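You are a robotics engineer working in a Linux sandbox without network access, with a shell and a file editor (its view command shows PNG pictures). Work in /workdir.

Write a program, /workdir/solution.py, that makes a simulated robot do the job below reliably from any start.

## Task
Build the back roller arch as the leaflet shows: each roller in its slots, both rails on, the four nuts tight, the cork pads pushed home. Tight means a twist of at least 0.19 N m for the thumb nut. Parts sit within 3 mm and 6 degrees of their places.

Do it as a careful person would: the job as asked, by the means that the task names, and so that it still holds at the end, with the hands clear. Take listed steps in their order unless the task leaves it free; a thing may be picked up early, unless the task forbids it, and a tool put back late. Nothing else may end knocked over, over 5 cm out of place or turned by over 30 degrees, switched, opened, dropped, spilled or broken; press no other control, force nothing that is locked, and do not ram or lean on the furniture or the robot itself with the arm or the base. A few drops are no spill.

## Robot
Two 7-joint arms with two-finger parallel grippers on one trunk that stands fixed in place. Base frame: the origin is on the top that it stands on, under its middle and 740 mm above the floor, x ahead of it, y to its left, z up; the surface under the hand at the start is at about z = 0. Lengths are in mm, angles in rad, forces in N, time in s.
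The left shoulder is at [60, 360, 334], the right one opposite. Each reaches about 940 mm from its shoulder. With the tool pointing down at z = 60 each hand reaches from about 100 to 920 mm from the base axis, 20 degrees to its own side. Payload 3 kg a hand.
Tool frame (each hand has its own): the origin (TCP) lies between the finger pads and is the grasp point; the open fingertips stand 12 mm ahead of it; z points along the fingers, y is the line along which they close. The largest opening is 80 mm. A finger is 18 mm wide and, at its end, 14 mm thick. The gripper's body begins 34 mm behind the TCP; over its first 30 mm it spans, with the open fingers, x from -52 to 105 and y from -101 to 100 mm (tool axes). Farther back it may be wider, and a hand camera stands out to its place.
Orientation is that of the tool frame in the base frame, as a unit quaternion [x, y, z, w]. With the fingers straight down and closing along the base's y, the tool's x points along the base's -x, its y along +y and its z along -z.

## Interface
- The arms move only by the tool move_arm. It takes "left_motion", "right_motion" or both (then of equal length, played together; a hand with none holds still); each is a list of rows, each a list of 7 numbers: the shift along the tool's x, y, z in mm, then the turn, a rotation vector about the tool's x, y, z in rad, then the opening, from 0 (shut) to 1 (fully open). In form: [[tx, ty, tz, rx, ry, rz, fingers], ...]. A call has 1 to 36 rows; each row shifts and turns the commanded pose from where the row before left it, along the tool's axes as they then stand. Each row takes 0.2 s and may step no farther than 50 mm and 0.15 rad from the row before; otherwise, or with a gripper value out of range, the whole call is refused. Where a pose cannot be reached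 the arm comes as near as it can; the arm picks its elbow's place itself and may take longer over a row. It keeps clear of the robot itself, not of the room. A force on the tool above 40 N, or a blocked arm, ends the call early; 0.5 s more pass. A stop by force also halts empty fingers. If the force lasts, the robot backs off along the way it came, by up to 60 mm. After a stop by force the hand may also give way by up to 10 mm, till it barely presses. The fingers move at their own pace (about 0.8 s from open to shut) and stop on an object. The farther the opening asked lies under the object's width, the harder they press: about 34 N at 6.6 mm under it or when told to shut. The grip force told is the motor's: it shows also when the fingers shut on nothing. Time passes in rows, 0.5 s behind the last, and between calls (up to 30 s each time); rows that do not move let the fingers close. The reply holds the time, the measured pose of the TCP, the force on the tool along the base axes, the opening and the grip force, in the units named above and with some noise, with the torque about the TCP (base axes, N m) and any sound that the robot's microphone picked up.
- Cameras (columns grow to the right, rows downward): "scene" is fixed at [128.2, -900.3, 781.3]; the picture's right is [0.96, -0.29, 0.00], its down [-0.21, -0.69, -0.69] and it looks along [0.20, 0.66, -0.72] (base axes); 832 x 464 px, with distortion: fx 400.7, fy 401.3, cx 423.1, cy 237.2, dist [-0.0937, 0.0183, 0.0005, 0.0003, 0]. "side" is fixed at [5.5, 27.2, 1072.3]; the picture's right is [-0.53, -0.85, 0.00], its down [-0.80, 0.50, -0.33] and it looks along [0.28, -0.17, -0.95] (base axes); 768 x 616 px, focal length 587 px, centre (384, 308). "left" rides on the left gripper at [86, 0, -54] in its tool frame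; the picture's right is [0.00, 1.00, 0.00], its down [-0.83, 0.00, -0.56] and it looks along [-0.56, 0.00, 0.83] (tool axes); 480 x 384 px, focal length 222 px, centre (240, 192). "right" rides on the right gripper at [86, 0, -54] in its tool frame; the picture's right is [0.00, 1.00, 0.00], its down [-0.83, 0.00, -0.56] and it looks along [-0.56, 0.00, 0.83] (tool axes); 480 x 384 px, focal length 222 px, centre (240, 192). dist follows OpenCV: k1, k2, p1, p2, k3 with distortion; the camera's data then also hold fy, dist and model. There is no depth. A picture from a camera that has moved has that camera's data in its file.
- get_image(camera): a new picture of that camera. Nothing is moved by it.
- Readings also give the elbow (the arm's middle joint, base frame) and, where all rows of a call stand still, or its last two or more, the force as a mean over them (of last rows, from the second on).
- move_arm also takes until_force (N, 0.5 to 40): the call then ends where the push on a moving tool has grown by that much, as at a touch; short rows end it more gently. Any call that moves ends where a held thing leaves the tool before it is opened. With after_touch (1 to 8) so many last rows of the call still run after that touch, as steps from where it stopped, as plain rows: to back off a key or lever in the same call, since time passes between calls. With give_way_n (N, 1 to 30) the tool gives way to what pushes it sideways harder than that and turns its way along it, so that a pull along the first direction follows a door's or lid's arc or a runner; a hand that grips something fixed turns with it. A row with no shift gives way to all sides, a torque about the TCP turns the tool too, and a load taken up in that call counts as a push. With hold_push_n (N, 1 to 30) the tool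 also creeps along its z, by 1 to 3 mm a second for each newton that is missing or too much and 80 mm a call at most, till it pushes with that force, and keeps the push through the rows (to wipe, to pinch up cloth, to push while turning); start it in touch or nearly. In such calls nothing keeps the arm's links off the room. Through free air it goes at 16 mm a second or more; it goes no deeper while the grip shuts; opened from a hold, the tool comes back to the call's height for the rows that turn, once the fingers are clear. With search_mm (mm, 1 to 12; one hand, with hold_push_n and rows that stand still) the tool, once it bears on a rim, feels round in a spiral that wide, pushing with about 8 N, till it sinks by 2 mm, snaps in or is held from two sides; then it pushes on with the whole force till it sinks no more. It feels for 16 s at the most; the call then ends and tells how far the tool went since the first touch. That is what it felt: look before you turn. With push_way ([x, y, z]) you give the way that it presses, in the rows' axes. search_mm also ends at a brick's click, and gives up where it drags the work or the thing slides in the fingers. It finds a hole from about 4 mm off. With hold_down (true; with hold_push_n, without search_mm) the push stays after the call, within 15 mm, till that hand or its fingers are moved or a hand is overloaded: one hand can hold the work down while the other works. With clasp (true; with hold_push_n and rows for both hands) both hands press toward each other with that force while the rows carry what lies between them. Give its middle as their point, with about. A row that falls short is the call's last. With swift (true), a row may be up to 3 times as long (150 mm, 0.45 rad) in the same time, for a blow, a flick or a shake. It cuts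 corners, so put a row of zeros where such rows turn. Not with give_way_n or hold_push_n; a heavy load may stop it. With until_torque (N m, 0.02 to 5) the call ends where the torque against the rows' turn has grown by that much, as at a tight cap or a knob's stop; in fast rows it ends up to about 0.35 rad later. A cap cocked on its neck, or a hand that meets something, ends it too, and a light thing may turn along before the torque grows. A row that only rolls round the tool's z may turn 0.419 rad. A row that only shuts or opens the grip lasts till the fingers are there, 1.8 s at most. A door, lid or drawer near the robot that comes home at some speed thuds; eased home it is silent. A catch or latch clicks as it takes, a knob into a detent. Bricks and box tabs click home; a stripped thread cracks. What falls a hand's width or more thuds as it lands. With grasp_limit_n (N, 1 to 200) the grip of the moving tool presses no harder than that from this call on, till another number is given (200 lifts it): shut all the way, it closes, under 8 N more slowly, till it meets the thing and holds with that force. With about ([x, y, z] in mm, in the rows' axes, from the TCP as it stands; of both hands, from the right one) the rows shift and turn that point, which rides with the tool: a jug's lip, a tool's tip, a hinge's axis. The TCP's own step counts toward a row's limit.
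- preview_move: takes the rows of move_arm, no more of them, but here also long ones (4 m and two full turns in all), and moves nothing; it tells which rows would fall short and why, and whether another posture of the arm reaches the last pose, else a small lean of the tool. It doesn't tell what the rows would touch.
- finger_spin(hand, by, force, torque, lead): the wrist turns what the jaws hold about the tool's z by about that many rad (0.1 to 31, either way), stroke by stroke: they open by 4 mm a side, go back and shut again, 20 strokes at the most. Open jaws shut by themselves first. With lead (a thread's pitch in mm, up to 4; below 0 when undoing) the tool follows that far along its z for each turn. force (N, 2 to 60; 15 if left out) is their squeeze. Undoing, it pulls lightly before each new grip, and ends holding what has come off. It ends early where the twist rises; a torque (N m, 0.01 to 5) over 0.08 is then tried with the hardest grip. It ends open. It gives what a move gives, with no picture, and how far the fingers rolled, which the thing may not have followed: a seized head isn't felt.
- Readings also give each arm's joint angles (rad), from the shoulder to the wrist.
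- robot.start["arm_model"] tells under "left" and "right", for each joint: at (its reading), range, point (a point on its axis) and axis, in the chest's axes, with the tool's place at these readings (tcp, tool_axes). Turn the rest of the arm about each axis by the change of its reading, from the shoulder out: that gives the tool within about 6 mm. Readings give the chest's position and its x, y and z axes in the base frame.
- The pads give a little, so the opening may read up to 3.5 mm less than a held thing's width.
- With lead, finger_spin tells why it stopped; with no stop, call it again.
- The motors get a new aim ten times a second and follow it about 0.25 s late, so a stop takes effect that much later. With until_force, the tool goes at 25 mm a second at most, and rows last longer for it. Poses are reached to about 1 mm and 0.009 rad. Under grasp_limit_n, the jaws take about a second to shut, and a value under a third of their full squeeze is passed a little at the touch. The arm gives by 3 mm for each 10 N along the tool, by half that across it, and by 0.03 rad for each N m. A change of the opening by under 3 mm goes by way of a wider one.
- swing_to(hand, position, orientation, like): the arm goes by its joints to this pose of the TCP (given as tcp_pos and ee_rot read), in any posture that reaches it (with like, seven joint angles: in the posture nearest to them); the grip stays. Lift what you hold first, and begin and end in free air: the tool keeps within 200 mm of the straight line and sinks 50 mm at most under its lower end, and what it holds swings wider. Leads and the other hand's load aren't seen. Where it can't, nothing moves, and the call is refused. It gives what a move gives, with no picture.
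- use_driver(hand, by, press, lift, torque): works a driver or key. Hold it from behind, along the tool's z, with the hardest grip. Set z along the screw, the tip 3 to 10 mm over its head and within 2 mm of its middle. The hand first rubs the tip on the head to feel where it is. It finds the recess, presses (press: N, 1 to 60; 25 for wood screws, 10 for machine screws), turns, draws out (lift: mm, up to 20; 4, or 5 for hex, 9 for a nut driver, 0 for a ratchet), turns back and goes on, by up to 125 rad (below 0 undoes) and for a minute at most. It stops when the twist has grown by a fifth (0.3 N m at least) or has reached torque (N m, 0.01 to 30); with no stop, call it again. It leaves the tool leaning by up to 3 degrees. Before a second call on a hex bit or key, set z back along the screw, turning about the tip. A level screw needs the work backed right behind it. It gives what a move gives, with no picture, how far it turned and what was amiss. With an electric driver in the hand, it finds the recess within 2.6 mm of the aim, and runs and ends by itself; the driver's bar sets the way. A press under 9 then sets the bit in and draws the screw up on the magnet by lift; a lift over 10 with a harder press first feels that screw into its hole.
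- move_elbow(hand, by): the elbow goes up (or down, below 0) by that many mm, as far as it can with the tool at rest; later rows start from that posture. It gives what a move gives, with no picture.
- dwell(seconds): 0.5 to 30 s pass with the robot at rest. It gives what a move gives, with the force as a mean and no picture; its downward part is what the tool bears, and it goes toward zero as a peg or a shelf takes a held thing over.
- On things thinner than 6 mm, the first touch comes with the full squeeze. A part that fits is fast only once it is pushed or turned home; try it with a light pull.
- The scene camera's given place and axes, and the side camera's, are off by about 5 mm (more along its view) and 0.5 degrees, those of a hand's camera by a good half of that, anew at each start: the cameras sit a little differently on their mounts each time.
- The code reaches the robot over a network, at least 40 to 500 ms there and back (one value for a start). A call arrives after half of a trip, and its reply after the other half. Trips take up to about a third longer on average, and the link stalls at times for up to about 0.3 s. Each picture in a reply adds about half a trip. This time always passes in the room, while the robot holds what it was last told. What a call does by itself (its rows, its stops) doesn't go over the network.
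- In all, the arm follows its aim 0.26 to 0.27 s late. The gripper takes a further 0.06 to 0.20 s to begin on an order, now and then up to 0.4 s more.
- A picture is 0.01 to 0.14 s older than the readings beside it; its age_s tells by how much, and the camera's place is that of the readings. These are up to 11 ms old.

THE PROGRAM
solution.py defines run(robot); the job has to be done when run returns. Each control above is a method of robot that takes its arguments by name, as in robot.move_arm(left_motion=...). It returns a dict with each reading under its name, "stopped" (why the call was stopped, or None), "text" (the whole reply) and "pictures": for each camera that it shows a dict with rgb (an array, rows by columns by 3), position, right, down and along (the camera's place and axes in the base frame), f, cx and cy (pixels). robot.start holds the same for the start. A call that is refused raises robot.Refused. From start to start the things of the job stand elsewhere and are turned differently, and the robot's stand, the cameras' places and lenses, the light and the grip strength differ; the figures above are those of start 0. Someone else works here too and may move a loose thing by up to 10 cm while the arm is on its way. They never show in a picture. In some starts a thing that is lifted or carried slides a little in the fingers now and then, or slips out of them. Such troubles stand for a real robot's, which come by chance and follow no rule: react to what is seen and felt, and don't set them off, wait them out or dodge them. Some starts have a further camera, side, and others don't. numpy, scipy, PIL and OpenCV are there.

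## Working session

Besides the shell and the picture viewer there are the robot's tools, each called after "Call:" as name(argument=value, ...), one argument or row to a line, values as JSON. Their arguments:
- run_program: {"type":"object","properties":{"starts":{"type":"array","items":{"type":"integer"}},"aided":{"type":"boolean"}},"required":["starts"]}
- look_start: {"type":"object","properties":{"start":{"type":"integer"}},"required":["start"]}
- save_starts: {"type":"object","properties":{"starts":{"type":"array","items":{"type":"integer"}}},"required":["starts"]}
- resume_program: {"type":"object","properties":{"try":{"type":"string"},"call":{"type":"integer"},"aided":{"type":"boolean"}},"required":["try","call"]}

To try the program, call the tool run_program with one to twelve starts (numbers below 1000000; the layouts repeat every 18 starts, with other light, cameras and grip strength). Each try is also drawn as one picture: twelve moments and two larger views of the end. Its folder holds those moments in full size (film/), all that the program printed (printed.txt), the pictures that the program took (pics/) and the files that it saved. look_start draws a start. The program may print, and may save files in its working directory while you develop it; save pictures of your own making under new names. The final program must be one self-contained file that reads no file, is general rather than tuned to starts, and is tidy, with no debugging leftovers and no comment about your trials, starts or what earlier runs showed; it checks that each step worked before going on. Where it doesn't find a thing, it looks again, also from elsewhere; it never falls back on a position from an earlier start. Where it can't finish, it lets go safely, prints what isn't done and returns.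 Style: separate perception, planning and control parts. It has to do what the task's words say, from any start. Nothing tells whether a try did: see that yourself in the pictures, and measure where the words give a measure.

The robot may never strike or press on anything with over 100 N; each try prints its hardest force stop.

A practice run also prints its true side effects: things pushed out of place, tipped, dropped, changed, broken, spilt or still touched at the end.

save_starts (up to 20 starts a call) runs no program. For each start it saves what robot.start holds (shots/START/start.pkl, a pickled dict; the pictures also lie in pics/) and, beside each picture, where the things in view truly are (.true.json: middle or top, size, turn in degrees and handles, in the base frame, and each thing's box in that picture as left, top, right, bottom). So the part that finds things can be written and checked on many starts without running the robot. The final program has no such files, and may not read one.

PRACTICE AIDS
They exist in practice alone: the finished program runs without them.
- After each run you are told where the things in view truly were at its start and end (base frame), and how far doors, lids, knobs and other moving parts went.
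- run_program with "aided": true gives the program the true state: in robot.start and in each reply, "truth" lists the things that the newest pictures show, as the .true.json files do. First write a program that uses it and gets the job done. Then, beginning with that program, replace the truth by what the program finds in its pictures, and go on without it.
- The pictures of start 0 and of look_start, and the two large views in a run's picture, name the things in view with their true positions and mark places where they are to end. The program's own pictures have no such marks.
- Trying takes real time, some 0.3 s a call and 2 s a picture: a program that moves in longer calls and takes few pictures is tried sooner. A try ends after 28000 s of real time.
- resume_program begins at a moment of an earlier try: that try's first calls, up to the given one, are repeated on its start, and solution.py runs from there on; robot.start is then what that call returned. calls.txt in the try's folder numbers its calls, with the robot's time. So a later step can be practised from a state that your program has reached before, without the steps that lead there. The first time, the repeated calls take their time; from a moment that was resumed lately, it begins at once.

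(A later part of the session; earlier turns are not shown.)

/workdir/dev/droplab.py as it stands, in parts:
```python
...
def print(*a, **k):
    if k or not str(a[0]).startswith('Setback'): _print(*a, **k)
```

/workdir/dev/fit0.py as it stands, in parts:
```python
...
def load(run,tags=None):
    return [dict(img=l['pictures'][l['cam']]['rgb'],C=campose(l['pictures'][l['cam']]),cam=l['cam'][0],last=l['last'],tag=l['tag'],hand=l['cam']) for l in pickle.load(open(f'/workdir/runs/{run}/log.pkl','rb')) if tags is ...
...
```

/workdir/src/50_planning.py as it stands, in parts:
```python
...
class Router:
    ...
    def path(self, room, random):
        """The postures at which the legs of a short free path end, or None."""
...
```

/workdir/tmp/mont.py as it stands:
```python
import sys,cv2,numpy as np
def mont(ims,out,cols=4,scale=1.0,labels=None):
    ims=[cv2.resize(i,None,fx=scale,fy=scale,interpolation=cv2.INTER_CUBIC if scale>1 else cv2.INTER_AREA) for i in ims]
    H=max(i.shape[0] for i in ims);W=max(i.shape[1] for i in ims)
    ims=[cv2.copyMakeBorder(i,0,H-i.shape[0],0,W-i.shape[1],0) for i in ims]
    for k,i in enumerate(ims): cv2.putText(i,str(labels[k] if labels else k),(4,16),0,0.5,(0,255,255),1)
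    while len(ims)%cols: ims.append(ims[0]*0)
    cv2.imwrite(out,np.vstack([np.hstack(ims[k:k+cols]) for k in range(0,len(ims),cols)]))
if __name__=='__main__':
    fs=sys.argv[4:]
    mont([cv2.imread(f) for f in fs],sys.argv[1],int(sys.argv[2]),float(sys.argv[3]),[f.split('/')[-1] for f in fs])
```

```bash
cd /workdir && cat src/50_planning.py src/55_grips.py
```

```text
# ======================================================================================
# Planning: postures, paths and viewpoints
# ======================================================================================

ARM_MARGIN = 12.0


class Obstacles:
    """All that stands on the table, the robot's pole and feet included, as a cloud of points."""

    def __init__(self, clouds):
        points = np.vstack([ball[:3] + ball[3] * GLOBE for ball in POLE] + mirrored([COLLAR], 1) + clouds)
        self.tree = cKDTree(points, balanced_tree=False)
        self.by_y = np.ascontiguousarray(points[np.argsort(points[:, 1])].T, np.float32)

    def gaps(self, points, reach=FAR):
        """How far each point is from the nearest obstacle, the table aside, up to a reach."""
        return np.minimum(self.tree.query(points, distance_upper_bound=reach)[0], reach)

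    def hand_gap(self, tool, opening, reach=FAR):
        """How far the hand is from the nearest obstacle, the table aside, up to a reach."""
        hand, gap = hand_shape(round(opening)), reach
        corners = apply(tool, hand.corners)
        low, high = np.float32(corners.min(0) - reach), np.float32(corners.max(0) + reach)
        near = self.by_y[:, slice(*np.searchsorted(self.by_y[1], (low[1], high[1])))]
        near = near[:, (near[2] > low[2]) & (near[2] < high[2]) & (near[0] > low[0]) & (near[0] < high[0])]
        near = tool[:3, :3].T @ (near - tool[:3, 3:])
        for piece, planes in zip(hand.pieces, hand.planes):
            some = near
            for axis, (low, high) in enumerate(zip(piece.min(0) - gap, piece.max(0) + gap)):
                some = some[:, (some[axis] > low) & (some[axis] < high)]
            gap = (planes[:, :3] @ some + planes[:, 3:]).max(0).min(initial=gap)
            if gap < 0:
                break
        return gap


def hand_floor(tool, opening):
    """The height of the hand's lowest point."""
    return apply(tool, hand_shape(round(opening)).corners)[:, 2].min()


def ball_gaps(these, those):
    """The least gap between two sets of balls, each (..., count, 4)."""
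    these, those = these[..., :, None, :], those[..., None, :, :]
    return (length(these[..., :3] - those[..., :3]) - these[..., 3] - those[..., 3]).min((-1, -2))


def as_balls(points):
    return np.c_[points, np.zeros(len(points))]


class ArmPlanner:
    """Finds postures and paths for one arm while the other one stands still."""

    def __init__(self, arm, joints, obstacles, other_arm, other_joints):
        self.arm, self.joints, self.obstacles = arm, joints, obstacles
        self.other_balls = np.vstack([other_arm.base, other_arm.balls(other_joints) + (0, 0, 0, 16)])

    def robot_balls(self, posture):
        """The whole robot but for this arm's wrist and hand."""
        return np.vstack([POLE, self.other_balls, self.arm.base, self.arm.balls(posture)[self.arm.part_of_ball < 5]])

    def arm_gaps(self, postures):
        """For each posture, how near the arm comes to the robot, and its links to the room."""
        balls, part = self.arm.balls(postures), self.arm.part_of_ball
        links, outer = balls[:, (part >= 2) & (part < 7)], balls[:, part >= 4]
        to_room = np.minimum(self.obstacles.gaps(links[..., :3], 60 + FAR), links[..., 2]) - links[..., 3]
        return np.min([to_room.min(1), ball_gaps(balls[:, part >= 1], self.other_balls),
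                       ball_gaps(outer, self.arm.base), ball_gaps(outer, balls[:, part <= 1]),
                       ball_gaps(balls[:, part == 7], balls[:, part == 4])], axis=0)

    def strain(self, postures):
        """How awkward postures are: near a joint's end, or with elbow or wrist turned over."""
        room = np.minimum(postures - self.arm.low, self.arm.high - postures)
        cramped = np.maximum(0, 1 - room / (0.3, 0.3, 0.3, 0.05, 0.3, 0.2, 0.25))
        stretched = np.maximum(0, 0.9 - postures[..., 3])
        turned_over = np.maximum(0, np.abs(postures[..., [2, 4]]) - 0.9).sum(-1)
        return (3 * dot(cramped, cramped) + 20 * stretched ** 2 + 4 * turned_over
                + postures ** 2 @ (0.25, 0, 0.6, 0, 0.4, 0, 0))

    def posture(self, tool, near=None, within=np.inf, pull=0.5):
        """The best free posture for a tool pose and its cost, or None. Postures close to near are preferred."""
        near = self.joints if near is None else near
        postures = self.arm.postures(tool)
        travel = np.abs(postures - near).max(1, initial=0)
        postures, costs = postures[travel < within], (self.strain(postures) + pull * travel)[travel < within]
        order = np.argsort(costs)
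        for batch in (order[:2], order[2:32:3], order[32::6]):
            free = batch[self.arm_gaps(postures[batch]) > ARM_MARGIN] if len(batch) else batch
            if len(free):
                return postures[free[0]], costs[free[0]]
        return None

    def free_roll(self, posture, sink):
        """How far in rad the hand can roll back and on about its z, when it has sunk so far from a posture."""
        limits = []
        for way in (-1, 1):
            rolls = way * np.arange(0, 4.01, 0.2)
            postures = posture + np.outer(rolls, np.eye(7)[6] * self.arm.sign)
            free = ((postures[:, 6] > self.arm.low[6] + 0.3) & (postures[:, 6] < self.arm.high[6] - 0.3)
                    & (self.arm_gaps(postures) > ARM_MARGIN)
                    & [self.obstacles.hand_gap(shift(z=-sink) @ tool, 20, 5) > 4 for tool in self.arm.tool(postures)])
            limits.append(rolls[np.argmin(np.r_[free[1:], False])])
        return limits

    def viewpoints(self, target, distance, opening, unlike=(), slants=(0, 22, 40)):
        """Tool poses with postures from which the hand's camera sees the target, the handiest first.

        They differ as far as is easy from the tool poses in unlike. A slant is the view's angle from straight down.
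        """
        sight = unit((-0.41, 0, 0.912))
        found = []
        for yaw, slant in itertools.product(range(0, 360, 30), slants):
            tool = turn(z=yaw) @ turn(y=24 - slant) @ DOWN
            tool[:3, 3] = target - apply(tool, distance * sight + CAMERA_MOUNT[:3, 3])
            if (min(hand_floor(tool, opening), self.obstacles.hand_gap(tool, opening)) < FAR
                    or any(max(difference(tool, other)) < 5 for other in unlike)):
                continue
            choice = self.posture(tool)
            if choice:
                line = np.linspace(target, apply(tool, CAMERA_MOUNT[:3, 3]), 20)[2:]
                hidden = (ball_gaps(as_balls(line), self.robot_balls(choice[0])) < 5
                          or self.obstacles.gaps(line[4:]).min() < 10)
                alike = sum(max(0, 1 - difference(tool, other)[1] / 100) for other in unlike)
                found.append((choice[1] + 6 * alike + 20 * hidden, len(found), tool, choice[0]))
        return [(tool, joints) for _, _, tool, joints in sorted(found)]


class Router:
    """Finds a path of straight legs in joint space on which hand and load keep a margin to everything.

    The load is a set of points in the tool frame. Only towards the start and the goal may the margin taper off.
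    """
    MOST_TRIES = 700

    def __init__(self, planner, goal, opening, load, margin):
        self.planner, self.arm, self.start, self.goal = planner, planner.arm, planner.joints, goal
        self.opening, self.load, self.margin = opening, load, margin
        self.extremes = spread_out(np.vstack([hand_shape(round(opening)).corners, load]), 8)
        self.ends = [(apply(self.arm.tool(end), self.extremes), self.gap(end)) for end in (self.start, goal)]
        self.arm_gaps = planner.arm_gaps(np.array([self.start, goal]))

    def gap(self, posture):
        tool, obstacles = self.arm.tool(posture), self.planner.obstacles
        gaps = [obstacles.hand_gap(tool, self.opening, self.margin), hand_floor(tool, self.opening)]
        if len(self.load):
            carried = apply(tool, self.load)
            gaps += [obstacles.gaps(carried, self.margin).min(), carried[:, 2].min(),
                     ball_gaps(as_balls(carried[::3]), self.planner.robot_balls(posture)) - 5]
        return min(gaps)

    def has_room(self, posture):
        points = apply(self.arm.tool(posture), self.extremes)
        needed = min(gap - 3 + length(points - end).max() * self.margin / 160 for end, gap in self.ends)
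        return self.gap(posture) >= min(needed, self.margin)

    def leg_is_free(self, a, b, step=0.035):
        postures = np.linspace(a, b, 3 + int(np.abs(b - a).max() / step))
        points = self.arm.tool(postures)[:, :3, 3]
        coarse_first = sorted(range(1, len(postures) - 1), key=lambda i: -(i & -i))
        return (points[:, 2].min() > points[[0, -1], 2].min() - 40
                and length(points - np.linspace(points[0], points[-1], len(points))).max() < 170
                and all(self.has_room(postures[i]) for i in coarse_first)
                and self.planner.arm_gaps(postures[1::2]).min() > min(ARM_MARGIN, *self.arm_gaps) - 1)

    def waypoints(self, random):
        """Postures by way of which the arm might go: above the direct path, drawn in from it, and at random."""
        found = []
        for share in np.linspace(0, 1, 5):
            near = self.start + share * (self.goal - self.start)
            tool = self.arm.tool(near)
            point, outwards = tool[:3, 3], unit(tool[:2, 3] - self.arm.shoulder[:2])
            points = [point + up * UP for up in (50, 110, 220)]
            points += [(*self.arm.shoulder[:2] + out * outwards, z) for out, z in ((400, 240), (320, 260), (290, 400))]
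            if share in (0, 1):
                points += list(point + random.uniform((-150, -130, 30), (100, 130, 200), (7, 3)))
                points += list(apply(tool, [(0, 0, -70), (0, 0, -160)])) if tool[2, 2] > -0.9 else []
            found += [choice[0] for point in points
                      if (choice := self.planner.posture(pose(point, tool[:3, :3]), near, pull=1))]
        centres = self.start + random.random((200, 1)) * (self.goal - self.start)
        scattered = np.clip(centres + random.normal(0, 0.5, (200, 7)), self.arm.low + 0.1, self.arm.high - 0.1)
        tools = self.arm.tool(scattered)
        scattered = scattered[(np.abs(tools[:, 2, 3] - 310) < 190) & (tools[:, 2, 2] < -0.5)][:30]
        found += list(scattered[self.planner.arm_gaps(scattered) > FAR - 1]) if len(scattered) else []
        return [posture for posture in found if self.arm.tool(posture)[2, 3] < 540 and self.has_room(posture)]

    def efforts(self, postures, room):
        """The cost of the leg between any two postures. A load is best carried low, and over the open table."""
        starts, ends = np.broadcast_arrays(np.array(postures)[:, None], postures)
        efforts = 0.5 + length((ends - starts) * (1, 1.3, 0.8, 1, 0.5, 0.5, 0.4))
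        if len(self.load):
            points = self.arm.tool(np.linspace(starts, ends, 4))[..., :3, 3]
            efforts += np.mean(points[..., 2] / 100 + 8 * room.hazards(points), axis=0)
        return efforts

    def path(self, room, random):
        """The postures at which the legs of a short free path end, or None."""
        if min(self.arm_gaps[1], self.ends[1][1]) < 0:
            return None
        nodes = [self.start, self.goal]
        if (not len(self.load) or self.efforts(nodes, room)[0, 1] < 6) and self.leg_is_free(*nodes):
            return [self.goal]
        nodes += self.waypoints(random)
        efforts = self.efforts(nodes, room)

        @lru_cache(maxsize=None)
        def is_free(a, b, step):
            return self.leg_is_free(nodes[a], nodes[b], step)

        for _ in range(self.MOST_TRIES):
            towards_goal, path = dijkstra(efforts, indices=1, return_predecessors=True)[1], [0]
            while path[-1] > -1:
                path.append(towards_goal[path[-1]])
            legs = list(zip(path, path[1:-1]))
            blocked = next(((a, b) for step in (0.25, 0.035) for a, b in legs if not is_free(a, b, step)), None)
            if not blocked:
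                return [nodes[b] for _, b in legs] or None
            efforts[blocked] = efforts[blocked[::-1]] = np.inf
        return None


def route(planner, goal, opening, load, room, random):
    """A path with a wide margin if there is one, else with a narrow one, else None."""
    paths = (Router(planner, goal, opening, load, margin).path(room, random) for margin in (40.0, 25.0, 14.0))
    return next(filter(None, paths), None)


# ======================================================================================
# Planning: how a part gets to its seat
# ======================================================================================

RAISE, RUN_UP, STAND_OFF, LEAST_GAP = 50.0, 8.0, 110.0, 1.5
DRUM_WIDTH, STUB_WIDTH, PAD_DIAGONAL = 35.0, 7.5, 38.0
SCREWING_HEIGHT, NUT_PITCHES = 57.5, (0, -20, 20, 30, -34, 40, 48, 52)
MEETING_SPOTS = [(300, 0, 200), (420, 0, 200), (320, 0, 320), (440, 0, 320)]
READY = np.array([0.3, 0.2, 0.0, 2.2, 0.0, 0.7, -0.8])
PARKED = np.array([0.45, -0.15, -1.5, 2.25, 0.0, 1.0, 0.0])

Option = namedtuple('Option', 'cost pose')
Reach = namedtuple('Reach', 'cost side tool opening backed raised')
Meeting = namedtuple('Meeting', 'cost side tool joints backed')
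Transfer = namedtuple('Transfer', 'cost body pick put seat place', defaults=3 * [None])
Shove = namedtuple('Shove', 'cost body start way')
Handover = namedtuple('Handover', 'cost body give take place')
Settling = namedtuple('Settling', 'cost body put seat')


def cheapest(plans):
    return min(filter(None, plans), key=lambda plan: plan.cost, default=None)


def by_cost(plans):
    return sorted(plans, key=lambda plan: plan.cost)


def is_steep(tool):
    return abs(tool[2, 0]) < 0.48


def backed(tool, rise=40):
    """From where the empty hand comes to a pose: straight down, and the last bit along its fingers or its pads."""
    closing = tool[:3, 1]
    return shift(*rise * UP + 20 * (-tool[:3, 2] if is_steep(tool) else unit(UP - closing[2] * closing))) @ tool


def raised(tool):
    """From where the loaded hand comes to a pose."""
    return shift(z=RAISE) @ tool


def low_grip(x, pitch, height=1.2):
    """A grip with the fingertips just over the table."""
    tool = shift(x) @ turn(y=pitch) @ DOWN @ shift(z=-4)
    return shift(z=height - hand_floor(tool, 0)) @ tool


class Handling(NamedTuple):
    width: float    # between the fingers that hold the part
    opening: float  # between those that fetch it
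    release: float  # between those that leave it at its seat
    clear: float    # over its seat, where it doesn't touch the frame yet
    caught: float   # over its seat, where it surely is in its slots or on its studs or pegs
    drop: float     # over its seat, where it is let go
    grips: list     # poses of the tool on the part
    turns: list     # those that leave the part as it is
    headings: list  # in which it can be pushed over the table
    heights: list   # at which the fingertips can push it
< truncated lines 290-583 >
...s)[:6]

    def handovers(self, side, grip, taker):
        """Ways to pass the part between two grips, with both hands pointing inwards, ahead and down."""
        mine, its = grip.pose[:3, 2], taker.pose[:3, 2]
        up, leftwards = -unit(mine + its), unit(its - mine) * (1 if side == 'left' else -1)
        centred = inverse(pose(between(grip.pose, taker.pose, 0.5)[:3, 3],
                               np.column_stack([np.cross(leftwards, up), leftwards, up])))
        for spot, lean, yaw in itertools.product(MEETING_SPOTS, (0, 25, 50), (0, -25, 25)):
            place = shift(*spot) @ turn(z=yaw) @ turn(y=-lean) @ centred
            give = self.room_around(place) >= FAR and self.meeting(side, place @ grip.pose)
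            take = give and self.meeting(OTHER[side], place @ taker.pose, give.joints)
            give = take and self.meeting(side, place @ grip.pose, take.joints)
            part = as_balls(apply(place, self.body.kind.sparse))
            if give and all(ball_gaps(part, self.arm_planner(one.side).robot_balls(one.joints)) > 50
                            for one in (give, take)):
                yield Handover(taker.cost + give.cost + take.cost + spot[2] / 100, self.body, give, take, place)

    def handover(self, side, grip):
        """The best way to pass the part from this grip to the other hand, or None."""
        if (side, id(grip)) not in self.passes:
            self.passes[side, id(grip)] = cheapest(way for taker in self.takers(side, grip)
                                                   for way in self.handovers(side, grip, taker))
        return self.passes[side, id(grip)]

    def rescue(self, place):
        """The best way to pick the part up from a place where it has fallen, with no plan yet for after, or None."""
        best = None
        for grip, pick in itertools.islice(self.picks(place, self.grips_at(place)), 6):
            cost = 10 + grip.cost + pick.cost / 2
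            if needs_handover(self.body.kind, grip):
                if best and best.cost < cost + 5:
                    continue
                cost += handover.cost / 3 if (handover := self.handover(pick.side, grip)) else 12
            best = cheapest([best, Transfer(cost, self.body, pick)])
        return best

    def tumble(self, side, grip):
        """The best transfer that lays the part down, though not upright, where it is easy to pick up, or None."""
        found = []
        for place in self.free_places({side}, Rest(way_down(self.body.kind, inverse(grip.pose)), 360)):
            put = self.hold(side, shift(z=3) @ place, grip)
            if put and (onward := self.rescue(self.body.kind.settled(place))):
                found.append(Transfer(put.cost + onward.cost, self.body, None, put, None, place))
            if len(found) >= 8:
                break
        return cheapest(found)

    def pushes(self, direction):
        """Tool poses from which the shut fingertips can push the part in a direction, the plainest first."""
        cloud, facing = self.body.cloud, turn(z=np.degrees(np.arctan2(direction[1], direction[0])))
        behind = self.body.middle - (self.body.kind.radius + 60) * direction
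        for cost, (attitude, height) in by_cost(Option(cost + height / 6, (attitude, height))
                                                for cost, attitude in PUSHING for height in self.handling.heights):
            tool = shift(*behind[:2], height - hand_floor(attitude, 0)) @ facing @ attitude
            for _ in range(25):
                local = apply(inverse(tool), cloud)
                gaps = hand_shape(0).gaps(local)
                tool = shift(*gaps.min() * direction) @ tool
                if gaps.min() < 0.3:
                    touch = np.argmin(gaps)
                    off_centre = abs(np.cross(cloud[touch] - self.body.middle, direction)[2])
                    if local[touch, 2] > -20 and (self.body.kind is not NUT or off_centre <= 3):
                        yield Option(cost, shift(*-RUN_UP * direction) @ tool)
                    break

    def pinches(self):
        """Tool poses in which the fingers have room to pinch an end of the part, the plainest first."""
        found = []
        for end, flip, pitch, lean in itertools.product(self.handling.ends, FLIPS, (0, 20, -20, 40), both_ways(0, 10)):
            tool = (shift(*apply(self.body.pose, end)) @ turn(z=heading(self.body.pose)) @ flip.pose
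                    @ turn(y=pitch) @ turn(x=lean) @ DOWN @ shift(z=-5))
            tool = shift(z=max(0, 1.2 - hand_floor(tool, self.handling.opening))) @ tool
            crowding = self.crowding([(shift(z=up) @ tool, self.handling.opening) for up in (0, 20, RAISE)])
            if crowding is not None and apply(inverse(tool) @ self.body.pose, end)[2] < FINGERTIP - 1:
                found.append(Option(4 + abs(pitch) / 20 + abs(lean) / 5 + crowding, tool))
        return by_cost(found)

    def cost_from(self, place):
        """What it would cost to get the part from a place to a seat, if need be by way of another place."""
        if self.body.has_fallen:
            grips = self.grips_at(place)
        elif onward := self.direct(place):
            return onward.cost
        else:
            grips = () if self.body.kind is RAIL else self.handling.grips
        return next((10 + grip.cost + pick.cost for grip, pick in self.picks(place, grips)), np.inf)

    def can_slide_to(self, place):
        """Whether the part has room at a place; it may go on touching things if it does so now."""
        points = apply(place, self.body.kind.sparse)
        if not self.scene.room.is_on_table(points):
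            return False
        room = self.room_around(place)
        return room > 5 or (room > self.room_around(self.body.pose) - 2 and self.scene.room.is_free(points)
                            and all(other.gaps(points).min() > -2.5 for other in self.others))

    def shoves(self, direction, starts, opening, worth):
        """Ever cheaper ways to slide the part in a direction, to places from which it costs less than worth."""
        places = {distance: shift(*distance * direction) @ self.body.pose for distance in self.DISTANCES}
        distances = list(itertools.takewhile(lambda distance: self.can_slide_to(places[distance]), places))
        onward = lru_cache(None)(lambda distance: self.cost_from(places[distance]))
        least, lowest = np.inf, np.inf
        for cost, start in starts if distances else ():
            if cost > lowest + 2:
                return
            crowding = self.crowding([(start, 0), (raised(start), 0)])
            firsts = [first for side in SIDES
                      if crowding is not None and (first := self.reach(side, start, cost, opening))]
            for distance in distances if firsts else ():
                end = shift(*(distance + RUN_UP) * direction) @ start
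                here = self.crowding([(shift(*-10 * direction) @ end, 0), (end, opening), (raised(end), opening)])
                if here is None:
                    break
                crowding = max(crowding, here)
                for first in firsts:
                    total = 4 + distance / 50 + (first.cost + crowding) / 2 + 10 * (self.body.kind in ROLLERS)
                    if total + 2 < least and onward(distance) < min(worth, least - total):
                        last = self.reach(first.side, end, 0)
                        if last and np.abs(first.raised - last.raised).max() < 1:
                            total += onward(distance) + last.cost / 4
                            least, lowest = min(least, total), min(lowest, first.cost + crowding)
                            yield Shove(total, self.body, first, distance * direction)

    def shove(self):
        """The best push or drag along the table after which the part can be fetched, or None."""
        def direction(yaw):
            return turn(z=heading(self.body.pose) + yaw)[:3, 0]

        worth = self.cost_from(self.body.pose) - 3
        best = cheapest(way for yaw in self.handling.headings
                        for way in self.shoves(direction(yaw), self.pushes(direction(yaw)), 0, worth))
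        if (not best or best.cost > 20) and (pinches := self.pinches()):
            best = cheapest([best] + [way for yaw in (180, *both_ways(0, 10, 40, 90, 140, 170))
                                      for way in self.shoves(direction(yaw), pinches, self.handling.opening, worth)])
        return best

    def press(self, spot):
        """The best way to press the shut fingertips down at a pose on the part, or None."""
        best = None
        for pitch, yaw in itertools.product((0, -12, 12, 25), range(0, 360, 90)):
            tool = turn(z=yaw) @ turn(y=pitch) @ DOWN @ shift(z=-FINGERTIP)
            tool = spot @ shift(z=-hand_floor(tool, 0)) @ tool
            crowding = self.crowding([(shift(z=up) @ tool, 0) for up in (0, 20, RAISE)])
            for side in SIDES if crowding is not None else ():
                best = cheapest([best, self.reach(side, tool, abs(pitch) / 4 + crowding)])
        return best


class FramePlanner(PartPlanner):
    """Plans to drag the whole frame by its middle roller, away from a part that has fallen too close to it."""
    DISTANCES = (20, 40, 70, 100, 140)

    def __init__(self, scene, arms, failures, kind):
        self.kind, self.built_in = kind, [body for body in scene.bodies if body.seat is not None]
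        super().__init__(scene, arms, failures, scene.frame, ignored=self.built_in)

    def cost_from(self, place):
        """What it would cost to fetch the part with the frame at a place."""
        home = self.body.pose
        self.scene.move_frame(place)
        plan = plan_fetch(self.scene, self.arms, self.failures, self.kind)
        self.scene.move_frame(home)
        return plan.cost if plan else np.inf

    def drag(self, worth):
        """A drag after which it costs less than worth to fetch the part, or None, as when the part would ride along."""
        pinches = [Option(cost, body.pose @ twist @ DOWN) for body in self.built_in if body.seat is MIDDLE_SEAT
                   for cost, twist in HANDLING[body.kind].turns[:6]]
        part = min(self.scene.loose(self.kind), key=lambda body: length(body.middle - self.body.middle))
        if self.scene.lies_on_frame(part) and part.cloud[:, 2].min() > 5:
            return None
        away = unit(min(self.body.cloud, key=lambda point: length(point - part.middle)) - part.middle)
        directions = [turn(z=heading(self.body.pose) + yaw)[:3, 0] for yaw in range(0, 360, 45)]
        for direction in sorted(directions, key=lambda direction: -dot(direction, away))[:5]:
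            if best := cheapest(self.shoves(direction, pinches, HANDLING[RIDGED].release, worth)):
                return best
        return None


def plan_move(scene, arms, failures, kind):
    """The next move towards filling a seat with a loose part of this kind, or None."""
    best = cheapest([*settlings(scene, arms, failures, kind), plan_fetch(scene, arms, failures, kind)])
    if not best or best.cost > 30:
        best = cheapest([best, FramePlanner(scene, arms, failures, kind).drag(best.cost if best else np.inf)])
    return best


def settlings(scene, arms, failures, kind):
    """Moves that finish a part which lies on a free seat already, or nearly so. They get dearer with each failure."""
    for body, seat in itertools.product(scene.loose(kind), scene.free_seats(kind)):
        if np.all(np.less(scene.offset(body, seat), (2.5 if kind in ROLLERS else HANDLING[kind].caught, 4))):
            planner = PartPlanner(scene, arms, failures, body)
            if put := cheapest(planner.put(side, grip, seat) for side in SIDES for grip in HANDLING[kind].grips[:12]
                               if suits_seat(kind, grip)):
                yield Settling(2 * sum(planner.mistrust(side, put.tool) for side in SIDES), body, put, seat)


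def plan_fetch(scene, arms, failures, kind):
    """A move with a loose part, the frame left where it is. A part that has fallen onto the frame comes first."""
    seats = scene.free_seats(kind)
    parts = list(filter(scene.lies_on_frame, scene.loose(kind))) or scene.loose(kind)
    planners = [PartPlanner(scene, arms, failures, body, seats) for body in parts]
    best = cheapest(planner.direct(planner.body.pose) for planner in planners)
    for planner in planners:
        if not best or best.cost > 13:
            best = cheapest([best, planner.aside()])
    for planner in planners:
        if (not best or best.cost > 13) and planner.body.has_fallen:
            best = cheapest([best, planner.rescue(planner.body.pose)])
    for planner in planners:
        if not best or best.cost > (24 if planner.body.has_fallen else 14):
            best = cheapest([best, planner.shove()])
    if not best or best.cost > 24:
        best = cheapest([best] + [plan_clearing(scene, arms, failures, body, seats) for body in parts])
    return best


def plan_onward(scene, arms, failures, load):
    """The move for a part that is in hand already: to a seat, to the other hand or to the table, or None."""
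    side, body, in_hand = load
    seats = scene.free_seats(body.kind) if body.kind is scene.next_kind() else ()
    planner, grip = PartPlanner(scene, arms, failures, body, seats), Option(0, inverse(in_hand))
    if needs_handover(body.kind, grip):
        return planner.handover(side, grip) or planner.tumble(side, grip)
    if body.kind is PAD and is_askew(PAD, grip.pose):
        return planner.tumble(side, grip)
    seating = planner.seating(side, grip)
    best = seating and Transfer(seating[0].cost, body, None, *seating)
    if not best or best.cost > 6:
        best = cheapest([best, planner.staging(side, grip)])
    return best or PartPlanner(scene, arms, failures, body).staging(side, grip) or planner.tumble(side, grip)


def plan_clearing(scene, arms, failures, body, seats):
    """A move that takes another loose part out of the way of this one, or None."""
    movable = [other for kind in STEPS for other in scene.loose(kind) if other is not body]
    planner = PartPlanner(scene, arms, failures, body, seats, ignored=movable)
    wish = cheapest([planner.direct(body.pose), planner.shove()]) or planner.aside() or planner.rescue(body.pose)
    if not wish or not movable:
        return None
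    shoving = isinstance(wish, Shove)
    reach = wish.start if shoving else wish.pick
    both = np.vstack([apply(body.pose, body.kind.sparse), apply(reach.tool, hand_shape(round(reach.opening)).sparse)])
    swept = np.vstack([both + step for step in np.linspace((0, 0, 0), wish.way if shoving else RAISE * UP, 12)])
    swept = swept[swept[:, 2] < 60]
    gaps = [other.gaps(swept).min() for other in movable]
    if min(gaps) > 8:
        return None
    move = PartPlanner(scene, arms, failures, movable[np.argmin(gaps)]).aside(keep_free=swept)
    return move and move._replace(cost=move.cost + wish.cost)
```

```bash
cd /workdir && sed -n 68,365p src/55_grips.py
```

```text
def rescues(x, z, slope, depth, pitches, cost=0.0):
    """Grips on the sides and the underside of a part, about a point that lies so high over the table then."""
    return [Option(cost + abs(pitch) / 20 + abs(lean) / 5,
                   shift(x, 0, z) @ turn(y=slope) @ turn(x=roll) @ shift(z=abs(lean) / 2 - depth)
                   @ low_grip(0, pitch, 1.5) @ turn(x=lean))
            for roll in (90, 180, 270) for pitch in pitches for lean in both_ways(0, 10)]


def pad_rescues():
    """First the grips near a pad's end, which leave room for the other hand; last the shallow and the askew ones."""
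    square = [grip for x, pitch, cost in ((26, 40, 0), (-26, -33, 0), (26, 20, 7), (-26, -20, 7), (0, 0, 8))
              for grip in rescues(x, 14, 0, 13, [pitch], cost)]
    return by_cost(square + [Option(12 + 10 * bool(roll % 90) + abs(x) / 12 + back / 2 + abs(pitch) / 20,
                                    shift(x, 0, 13) @ turn(x=roll) @ turn(y=pitch) @ shift(z=back) @ DOWN)
                             for roll in np.arange(0, 360, 22.5) for x in both_ways(0, 22) for back in (1, 5, 8)
                             for pitch in both_ways(0, 20)])


FLIPS = [Option(0, turn(z=yaw)) for yaw in (0, 180)]
PUSHING = [Option(abs(tilt) / 10 + abs(lean) / 20 + (lean > 0) + yaw % 90 / 15,
                  turn(x=tilt) @ turn(y=lean) @ turn(z=yaw) @ DOWN @ shift(z=-FINGERTIP))
           for tilt in both_ways(0, 15, 30, 45) for lean in (0, -15, -35, 15)
           for yaw in (90, 270, 0, 180, 45, 135, 225, 315)]
HANDLING = {
    **dict.fromkeys(ROLLERS, Handling(
        width=13.3, opening=28, release=20, clear=34, caught=6.5, drop=1.5,
        grips=by_cost([Option(abs(pitch) / 4 + back / 3, turn(y=pitch) @ shift(z=back) @ DOWN)
                       for pitch in both_ways(0, 4, 8) for back in (0, 6)]
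                      + [Option(3 + abs(x) / 15 + abs(pitch) / 15, shift(x) @ turn(y=pitch) @ shift(z=4) @ DOWN)
                         for x in both_ways(35, 72) for pitch in both_ways(0, 20) if x * pitch > -1000]),
        turns=by_cost(Option(abs(roll) / 15, turn(x=roll) @ flip.pose)
                      for roll in both_ways(0, 8, 16, 24) for flip in FLIPS),
        headings=[0, 180], heights=[8], ends=[(x, 0, 0) for x in both_ways(68)])),
    RAIL: Handling(
        width=17.7, opening=28, release=24, clear=26, caught=15.5, drop=12,
        grips=by_cost(Option(abs(roll) / 4 + abs(x) / 30 + back / 6,
                             shift(x, 0, arch(x) + RAIL_THICKNESS / 2) @ turn(x=roll) @ shift(z=back) @ DOWN)
                      for x in both_ways(22, 60) for roll in both_ways(0, 6, 11, 16, 21) for back in (3.5, 6.5)
                      if abs(x) < 30 or not roll),
        turns=FLIPS, headings=[0, 180], heights=[2.5, 17, 27], ends=[(x, 0, 3) for x in both_ways(170)], thickness=6.5,
        rescues=by_cost(grip for x in both_ways(55, 90) for grip in rescues(
            x, arch(x) + RAIL_THICKNESS / 2, 0.237 * x, 9, (0, 20, -20, 40), abs(x) / 18 - 3))),
    NUT: Handling(
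        width=25.2, opening=40, release=32, clear=18, caught=11, drop=9,
        grips=by_cost(Option(abs(pitch) / 10, low_grip(min(pitch / 6, 6), pitch)) for pitch in NUT_PITCHES),
        turns=by_cost(Option(3 * bool(k % 3), turn(z=35 * k)) for k in range(72)),
        headings=list(range(0, 360, 45)), heights=[4]),
    PAD: Handling(
        width=33.4, opening=46, release=39, clear=16, caught=6.5, drop=4,
        grips=by_cost([Option(abs(pitch) / 4 + height / 5, low_grip(0, pitch, height))
                       for pitch in both_ways(0, 7) for height in (2, 6)]
                      + [Option(1 + abs(pitch) / 10 + abs(x) / 15, low_grip(x, pitch))
                         for x in both_ways(0, 24) for pitch in (0, -20, 20, 40) if x or pitch]),
        turns=FLIPS, headings=[0, 90, 180, 270], heights=[4], ends=[(x, 0, 14) for x in both_ways(34)], thickness=27.6,
        rescues=pad_rescues())}


def grip_width(kind, grip):
    """How far apart the fingers are when they hold a part, with the tool at this pose on it."""
    handling = HANDLING[kind]
    if kind in ROLLERS and abs(grip[0, 3]) > 20:
        return DRUM_WIDTH if abs(grip[0, 3]) < 55 else STUB_WIDTH
    return handling.thickness if handling.rescues and abs(grip[2, 1]) > 0.7 else handling.width


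def is_askew(kind, grip):
    """Whether the fingers meet a nut or a pad at a slant, so that it may turn between them."""
    slant = abs(grip[2, 1])
    return slant > 0.3 and (kind is NUT or (kind is PAD and slant < 0.95))


def opening_for(kind, grip):
    width = PAD_DIAGONAL if kind is PAD and is_askew(kind, grip) else grip_width(kind, grip)
    return HANDLING[kind].opening - HANDLING[kind].width + width


def is_held(kind, in_hand, gap):
    """Whether the gap between the fingers fits a part at this pose in them."""
    grip = inverse(in_hand)
    return gap > NUT_HEIGHT / 3 if is_askew(kind, grip) else abs(gap - grip_width(kind, grip)) < 3


def suits_seat(kind, grip):
    """Whether a part can be built in by a grip: a nut has to be held straight, a roller by its middle."""
    return angle(grip.pose[:3, 2], -UP) < 1 if kind is NUT else grip_width(kind, grip.pose) == HANDLING[kind].width


def needs_handover(kind, grip):
    return bool(HANDLING[kind].rescues) and grip.pose[2, 2] > -0.5 and not is_askew(kind, grip.pose)


def way_down(kind, in_hand):
    """The pose in which a part in an odd grip can be laid on the table: a nut as upright as can be, others flat."""
    places = [turn(y=pitch) @ DOWN @ in_hand for pitch in range(-32, 49, 2)]
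    place = kind.lying(max(places, key=lambda place: place[2, 2] if kind is NUT else -abs(place[2, 0])))
    return shift(z=max(0, 1.2 - hand_floor(place @ inverse(in_hand), 0))) @ place


def nut_rescues(place):
    """Grips on a nut that lies at a place in any way, first those by which it can be turned farthest upright."""
    knurl, lowest = apply(place, (0, 0, 10)), max(0, apply(place, NUT.corners)[:, 2].min())
    floor, grips = shift(*knurl[:2], lowest) @ turn(z=heading(NUT.levelled(place))), []
    skews = both_ways(0, 15, 40, 65, 90) if abs(place[2, 2]) < 0.98 else (0,)
    for yaw, skew, pitch, height in itertools.product((90, -90), skews, NUT_PITCHES, (1.2, 3.5)):
        grip = inverse(place) @ floor @ turn(z=yaw + skew) @ low_grip(0, pitch, height)
        tilt = angle(way_down(NUT, inverse(grip))[:3, 2], UP)
        regrips = (tilt > 22) + (tilt > 102) + (15 < abs(skew) < 90)
        grips.append(Option(5 * regrips + tilt / 12 + abs(pitch) / 40 + height / 2, grip))
    return by_cost(grips)


def hands_gap(a, b, opening):
    """How far apart two hands at these tool poses are."""
    hand = hand_shape(opening)
    return hand.gaps(apply(inverse(a) @ b, hand.sparse)).min()


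class PartPlanner:
    """Plans the next move of one part: onto a seat, or else to where it can be gripped better.

    Tool poses near those that failed before cost extra, so that a new try differs from the last.
    """
    DISTANCES = range(20, 300, 20)

    def __init__(self, scene, arms, failures, body, seats=(), ignored=()):
        self.scene, self.arms, self.failures, self.body, self.seats = scene, arms, failures, body, seats
        self.handling, self.obstacles = HANDLING.get(body.kind), Obstacles(scene.clouds(body, *ignored))
        self.others, self.seatings, self.passes = scene.others(body, *ignored), {}, {}

    def arm_planner(self, side):
        return ArmPlanner(self.arms[side], READY, self.obstacles, self.arms[OTHER[side]], PARKED)

    def mistrust(self, side, tool):
        return sum(3 + 3 * (turned < 4) for other in self.failures[side]
                   for distance, turned in [difference(tool, other)] if distance < 4)

    def reach(self, side, tool, cost, opening=0):
        """The postures with which one arm comes to a tool pose and leaves it, or None."""
        planner, postures = self.arm_planner(side), []
        amid = planner.posture(between(tool, between(backed(tool), raised(tool), 0.5), 0.6), pull=0.1)
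        for end in (tool, backed(tool), raised(tool)):
            found = amid and planner.posture(end, amid[0], within=0.6, pull=3)
            if not found:
                return None
            postures.append(found[0])
        cost += max(amid[1], *planner.strain(np.array(postures))) + self.mistrust(side, tool)
        return Reach(cost, side, tool, opening, *postures[1:])

    def crowding(self, poses):
        """The cost of the hand's least gap at these pairs of tool pose and opening; None if there is no room."""
        gap = 10.0
        for tool, opening in poses:
            if hand_floor(tool, opening) < 0.9 or (gap := self.obstacles.hand_gap(tool, opening, gap)) < LEAST_GAP:
                return None
        return 10 / gap - 1

    def hold(self, side, place, grip, opening=None):
        """The best way for an arm to hold the part by a grip while the part is at a place, or None."""
        best, kind = None, self.body.kind
        opening, width = opening or opening_for(kind, grip.pose), grip_width(kind, grip.pose)
        between_drums = kind in ROLLERS and width != DRUM_WIDTH
        if length(place[:2, 3] - self.arms[side].shoulder[:2]) > 1000:
            return None
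        for cost, twist in self.handling.turns:
            if best and best.cost < cost + 0.8:
                break
            tool = place @ twist @ grip.pose
            if (between_drums and not is_steep(tool)) or self.crowding([(tool, opening)]) is None:
                continue
            crowding = self.crowding([(tool, opening), (tool @ shift(z=-10), opening)]
                                     + [(backed(tool, up), opening) for up in (0, 12, 40)]
                                     + [(shift(z=up) @ tool, width) for up in (12, 30, RAISE)])
            if crowding is not None and not (best and best.cost < cost + crowding + 0.3):
                best = cheapest([best, self.reach(side, tool, cost + crowding, opening)])
        return best

    def picks(self, place, grips):
        """Pairs of grip and reach by which the part can be taken from a place, in the order of the grips."""
        return ((grip, pick) for grip in grips for side in SIDES
                if (pick := self.hold(side, place, grip)))

    def grips_at(self, place):
        """The grips that suit the way in which the part has fallen."""
        if self.body.kind is NUT:
            return nut_rescues(place)
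        grips = by_cost([*self.handling.grips, *self.handling.rescues])
        return [grip for grip in grips if (place @ grip.pose)[2, 2] < -0.5]

    def put(self, side, grip, seat):
        """The best way for an arm to bring the part to a seat, or None. A nut needs room to be turned there."""
        put = self.hold(side, shift(z=self.handling.drop) @ self.scene.frame.pose @ seat, grip, self.handling.release)
        if not put or self.body.kind is not NUT:
            return put
        back, on = self.arm_planner(side).free_roll(put.raised, RAISE)
        return put._replace(cost=put.cost + 6 / (on - back)) if on - back > 0.7 else None

    def seating(self, side, grip):
        """The best way to a seat for the part in this grip, with that seat, or None."""
        if (side, id(grip)) not in self.seatings:
            seats = self.seats if suits_seat(self.body.kind, grip) else ()
            pairs = [(put, seat) for seat in seats if (put := self.put(side, grip, seat))]
            self.seatings[side, id(grip)] = min(pairs, key=lambda pair: pair[0].cost, default=None)
        return self.seatings[side, id(grip)]

    def direct(self, place):
        """The best transfer from a place straight to a seat, or None."""
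        best = None
        for grip, side in itertools.product(self.handling.grips, SIDES):
            if (not best or grip.cost + 0.8 < best.cost) and (seating := self.seating(side, grip)):
                cost = grip.cost + seating[0].cost
                if (not best or cost < best.cost) and (pick := self.hold(side, place, grip)):
                    best = cheapest([best, Transfer(cost + pick.cost, self.body, pick, *seating)])
        return best

    def room_around(self, place):
        """How far the part would lie from everything else, up to a few centimetres."""
        points = apply(place, self.body.kind.sparse)
        return min(self.obstacles.gaps(points).min(),
                   *(length(points[:, :2] - arm.shoulder[:2]).min() - BASE_RADIUS for arm in self.arms.values()))

    def free_places(self, sides, rest):
        """Open places on the table for the part at this rest, first those that are handiest for these arms."""
        kind, room = self.body.kind, self.scene.room
        spots = room.grid[::5, ::5][room.bare[::5, ::5]]
        costs = length(spots - self.body.middle[:2]) / 400 + 4 * room.hazards(spots)
        for z, reach in ((15, 70), (70, 110)):
            costs -= self.obstacles.gaps(np.c_[spots, np.full(len(spots), z)], reach) / 20
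        for side in sides:
            costs += ((length(spots - self.arms[side].shoulder[:2]) - 500) / 170) ** 4
        tried = []
        for spot in spots[np.argsort(costs)]:
            if len(tried) < 40 and all(length(spot - other) > 55 for other in tried):
                tried.append(spot)
                for yaw in range(0, rest.span, 30):
                    place = shift(*spot) @ turn(z=yaw) @ rest.pose
                    if (room.is_bare(apply(place, kind.sparse))
                            and all(self.room_around(shift(z=up) @ place) > 20 for up in (0, 35, 70, 105))):
                        yield place

    def staging(self, side, grip, keep_free=None):
        """The best transfer, once the part is in this grip, to a place from which it can go on, or None.

        The place is to lie well away from the points in keep_free.
        """
        seaters = [seating[0] for either in SIDES for other in self.handling.grips[:4]
                   if (seating := self.seating(either, other))]
        found = []
        for place in self.free_places({side, cheapest(seaters).side if seaters else side}, self.body.kind.rest):
            if keep_free is not None and cKDTree(keep_free).query(apply(place, self.body.kind.sparse))[0].min() < 130:
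                continue
            put = self.hold(side, shift(z=3) @ place, grip)
            onward = put and (self.direct(place) if self.seats else put)
            if onward:
                found.append(Transfer(5 + put.cost + onward.cost, self.body, None, put, None, place))
            if len(found) >= 6:
                break
        return cheapest(found)

    def aside(self, keep_free=None):
        """The best transfer from where the part lies to another place on the table, or None."""
        picks = list(itertools.islice(self.picks(self.body.pose, self.handling.grips), 4))
        grip, pick = min(picks, key=lambda pair: pair[0].cost + pair[1].cost, default=(None, None))
        move = pick and self.staging(pick.side, grip, keep_free)
        return move and move._replace(cost=move.cost + grip.cost + pick.cost, pick=pick)

    def meeting(self, side, tool, other_joints=PARKED):
        """An arm's postures at a tool pose in the air and drawn back from it, clear of the other arm, or None."""
        if min(self.obstacles.hand_gap(tool, WIDEST), hand_floor(tool, WIDEST)) < FAR:
            return None
        planner = ArmPlanner(self.arms[side], READY, self.obstacles, self.arms[OTHER[side]], other_joints)
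        back = planner.posture(tool @ shift(z=-STAND_OFF), pull=0.1)
        there = back and self.arm_planner(side).posture(tool, back[0], within=0.7, pull=3)
        if not there:
            return None
        cost = max(back[1], planner.strain(there[0])) + 60 / planner.arm_gaps(back[0][None])[0] - 2
        return Meeting(cost + self.mistrust(side, tool), side, tool, there[0], back[0])

    def takers(self, side, grip):
        """The other hand's best grips that are a quarter turn nearer to the part's top and leave room for this one."""
        options, from_below = [], grip.pose[2, 2] > 0.5
        from_side = [one for one in self.handling.rescues if abs(one.pose[2, 2]) < 0.1]
        for other, flip in itertools.product(from_side if from_below else self.handling.grips, FLIPS):
            taker = flip.pose @ other.pose
            gap = min(hands_gap(grip.pose @ shift(z=-mine), taker @ shift(z=-its), self.handling.opening)
                      for mine, its in ((0, 0), (40, 0), (0, 40)))
            if gap > 22:
                seating = not from_below and self.seating(OTHER[side], other)
                options.append(Option(other.cost + 150 / gap + min(seating[0].cost if seating else 3, 3), taker))
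        return by_cost(options)[:6]

    def handovers(self, side, grip, taker):
        """Ways to pass the part between two grips, with both hands pointing inwards, ahead and down."""
        mine, its = grip.pose[:3, 2], taker.pose[:3, 2]
        up, leftwards = -unit(mine + its), unit(its - mine) * (1 if side == 'left' else -1)
        centred = inverse(pose(between(grip.pose, taker.pose, 0.5)[:3, 3],
                               np.column_stack([np.cross(leftwards, up), leftwards, up])))
        for spot, lean, yaw in itertools.product(MEETING_SPOTS, (0, 25, 50), (0, -25, 25)):
            place = shift(*spot) @ turn(z=yaw) @ turn(y=-lean) @ centred
```

```bash
cd /workdir && cat > dev/t90.py <<'E'
from lib import *
d='/workdir/runs/047_start282/pics/'
fs=sorted(glob.glob(d+'*_left.json')+glob.glob(d+'*_right.json'),key=lambda f:int(os.path.basename(f).split('_')[0]))
P=np.array([657,158,14.]);ims=[];lab=[]
for f in fs:
    j=json.load(open(f));q=P-j['position'];z=q@j['along']
    if z<=0: continue
    u,v=240+222*q@j['right']/z,192+222*q@j['down']/z
    if 20<u<460 and 20<v<300 and np.linalg.norm(q)<470:
        print(os.path.basename(f),round(u),round(v),round(np.linalg.norm(q)))
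        ims.append((np.linalg.norm(q),f,u,v))
ims=sorted(ims)[:6]
out=[]
for _,f,u,v in ims:
    im=cv2.imread(f[:-4]+'png');cv2.circle(im,(int(u),int(v)),45,(0,255,0),1);out.append(im);lab.append(os.path.basename(f))
mont(out,'/workdir/tmp/m.png',3,1.0,lab)
E
cd dev && python3 t90.py
```

```text
000_left.json 362 172 435
144_left.json 207 214 292
149_left.json 322 150 262
153_left.json 205 214 277
158_left.json 140 114 217
161_left.json 148 156 248
167_left.json 135 264 193
171_left.json 246 224 297
174_left.json 159 115 263
179_left.json 243 155 201
189_left.json 135 265 192
382_right.json 303 300 442
403_left.json 125 285 379
453_right.json 113 283 409
805_left.json 175 273 435
837_left.json 376 297 459
863_left.json 164 271 440
920_left.json 171 254 379
923_left.json 368 264 466
948_left.json 187 296 468
951_left.json 392 249 466
977_left.json 80 255 442
1006_left.json 168 263 426
1009_left.json 361 221 411
1035_left.json 124 292 439
```

View /workdir/tmp/m.png

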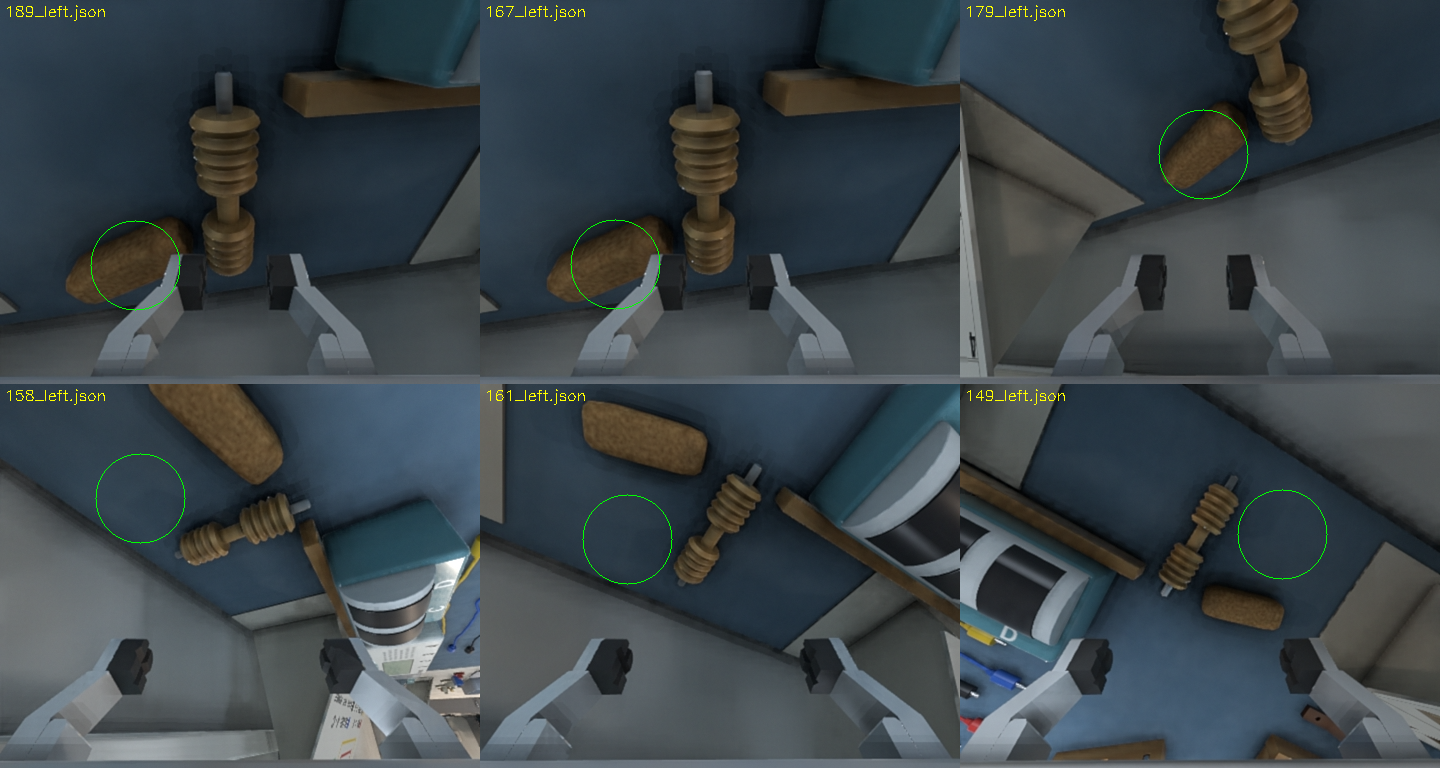

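```bash
cd /workdir && cat dev/t67.py; grep -n "^class \|^def \|    def " src/40_perception.py
```

```text
from lib import *
from multiprocessing import Pool
def truth(i):
    d={}
    for f in glob.glob(f'/workdir/shots/{i}/pics/*.true.json'):
        j=json.load(open(f));j=j if isinstance(j,list) else j['things']
        for t in j:
            if t['name'] in TRUEKIND: d[t['name'],tuple(t['centre'])]=truebody(t)
    return list(d.values())
def one(run):
    i=int(run.split('start')[1])%18
    if glob.glob(f'/workdir/runs/{run}/trace.pkl'):
        S=Scene();T=trace(run);n=[k for k,x in enumerate(T) if x[0]=='get_image'][:14]
        if len(n)<14 or T[0][2]['t']>1: return run+' skip'
        V,c,_=mkviews(T[:n[-1]+1],S.cameras)
    else: S,V,arms=jsonviews(run,14)
    t0=time.process_time()
    S.spot_frame(V[:8]);calibrate(S.frame,V,[]);S.map_all(V)
    tr=truth(i)
    wrong=[b for b in S.bodies if b.kind in STEPS and min([length(b.middle-t.middle) for t in tr if t.kind is b.kind]+[999])>5]
    return ' '.join(map(_fmt,[run,i,'%.0fs'%(time.process_time()-t0),'miss',{k.name:S.missing(k) for k in S.COUNTS if S.missing(k)},'wrong',[(b,b.merit[0]) for b in wrong],[(b.middle[:2].round(),b.merit[0]) for b in S.bodies if b.kind in RACKS]]))
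from lib import _fmt
runs=sorted([d.split('/')[-1] for g in sys.argv[1:] for d in glob.glob('/workdir/runs/'+g)],key=lambda r:int(r.split('start')[1])%18)
with Pool(2) as p:
    for r in p.imap(one,runs): print(r,flush=True)
12:def chroma(image):
17:class Camera:
20:    def __init__(self):
23:    def learn_tint(self, image):
30:    def tint(self):
34:class View:
37:    def __init__(self, camera, picture, position, gap, robot_balls):
46:    def pose(self):
50:    def eye(self):
53:    def project(self, points):
57:    def from_plane(self, origin, cell):
63:    def colours(self):
77:    def paint(self, cover, pieces):
92:    def robot_cover(self):
96:    def cover(self, bodies):
100:    def sees(self, points, bodies):
110:    def edge_offsets(self, pixels, normals, reach):
143:def outline(body, view, others):
152:def match_edges(body, view, some, reach):
167:def twist_rows(match, about):
173:def twisted(twist):
177:def robust_step(rows, offsets, weights, reach, so_far, leeway):
186:def colour_share(body, colour, views, others):
199:def fit(kind, guess, views, others, leeway=ON_TABLE, about=None, reach=5.0):
231:def calibrate(frame, views, others):
260:def area_around(point, reach):
264:class Sweep:
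270:    def __init__(self, views, area, others, cell=CELL, beneath=()):
280:    def warps(self, colour, z):
289:    def layer(self, colour, z):
299:    def guesses(self, kind, rest, count, rises=(0,)):
322:def template(kind, rest):
339:def overlap(a, b):
347:def nearest_views(views, point, count=5):
353:def agreement(found):
358:def quality(found):
363:def fit_lying(kind, guess, views, others):
372:def search(kind, views, others, count, area):
391:def is_borne(body, others, slack):
399:def stray_guesses(kind, views, others, area, step, count):
416:def fit_stray(kind, views, others, spot):
418:    def merit(found):
423:    def best_fits(guesses, reach):
454:def broad(cells, width):
459:class Room:
466:    def __init__(self, views, bodies):
488:    def cells(self, points):
492:    def carve(self, sweep, standing, table):
504:    def explain(self, body):
511:    def is_on_table(self, points):
514:    def is_free(self, points):
517:    def is_bare(self, points):
520:    def hazards(self, points):
525:    def cloud(self):
537:def lid(x):
542:def unseen_room():
548:class Scene:
552:    def __init__(self):
557:    def others(self, *bodies):
560:    def loose(self, kind):
563:    def lies_on_frame(self, body):
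566:    def free_seats(self, kind):
569:    def offset(self, body, seat):
578:    def next_kind(self):
582:    def missing(self, kind):
585:    def clouds(self, *without):
588:    def move_frame(self, place):
594:    def spot_frame(self, views):
603:    def add(self, body):
611:    def rating(self, body, views):
615:    def add_upright(self, kind, views, area=WHOLE_TABLE, rivals=()):
628:    def sort_out(self, views):
641:    def traces(self, kind, views, area):
654:    def add_stray(self, kind, views, spot):
664:    def map_room(self, views, bodies):
668:    def map_all(self, views):
676:    def lose(self, body):
684:    def regain(self, body):
690:    def notice_gaps(self, view, *without):
697:    def check(self, bodies, views):
705:    def remeasure(self, body, views, leeway=ON_TABLE, about=None, nudges=()):
723:    def find_frame_again(self, views):
```

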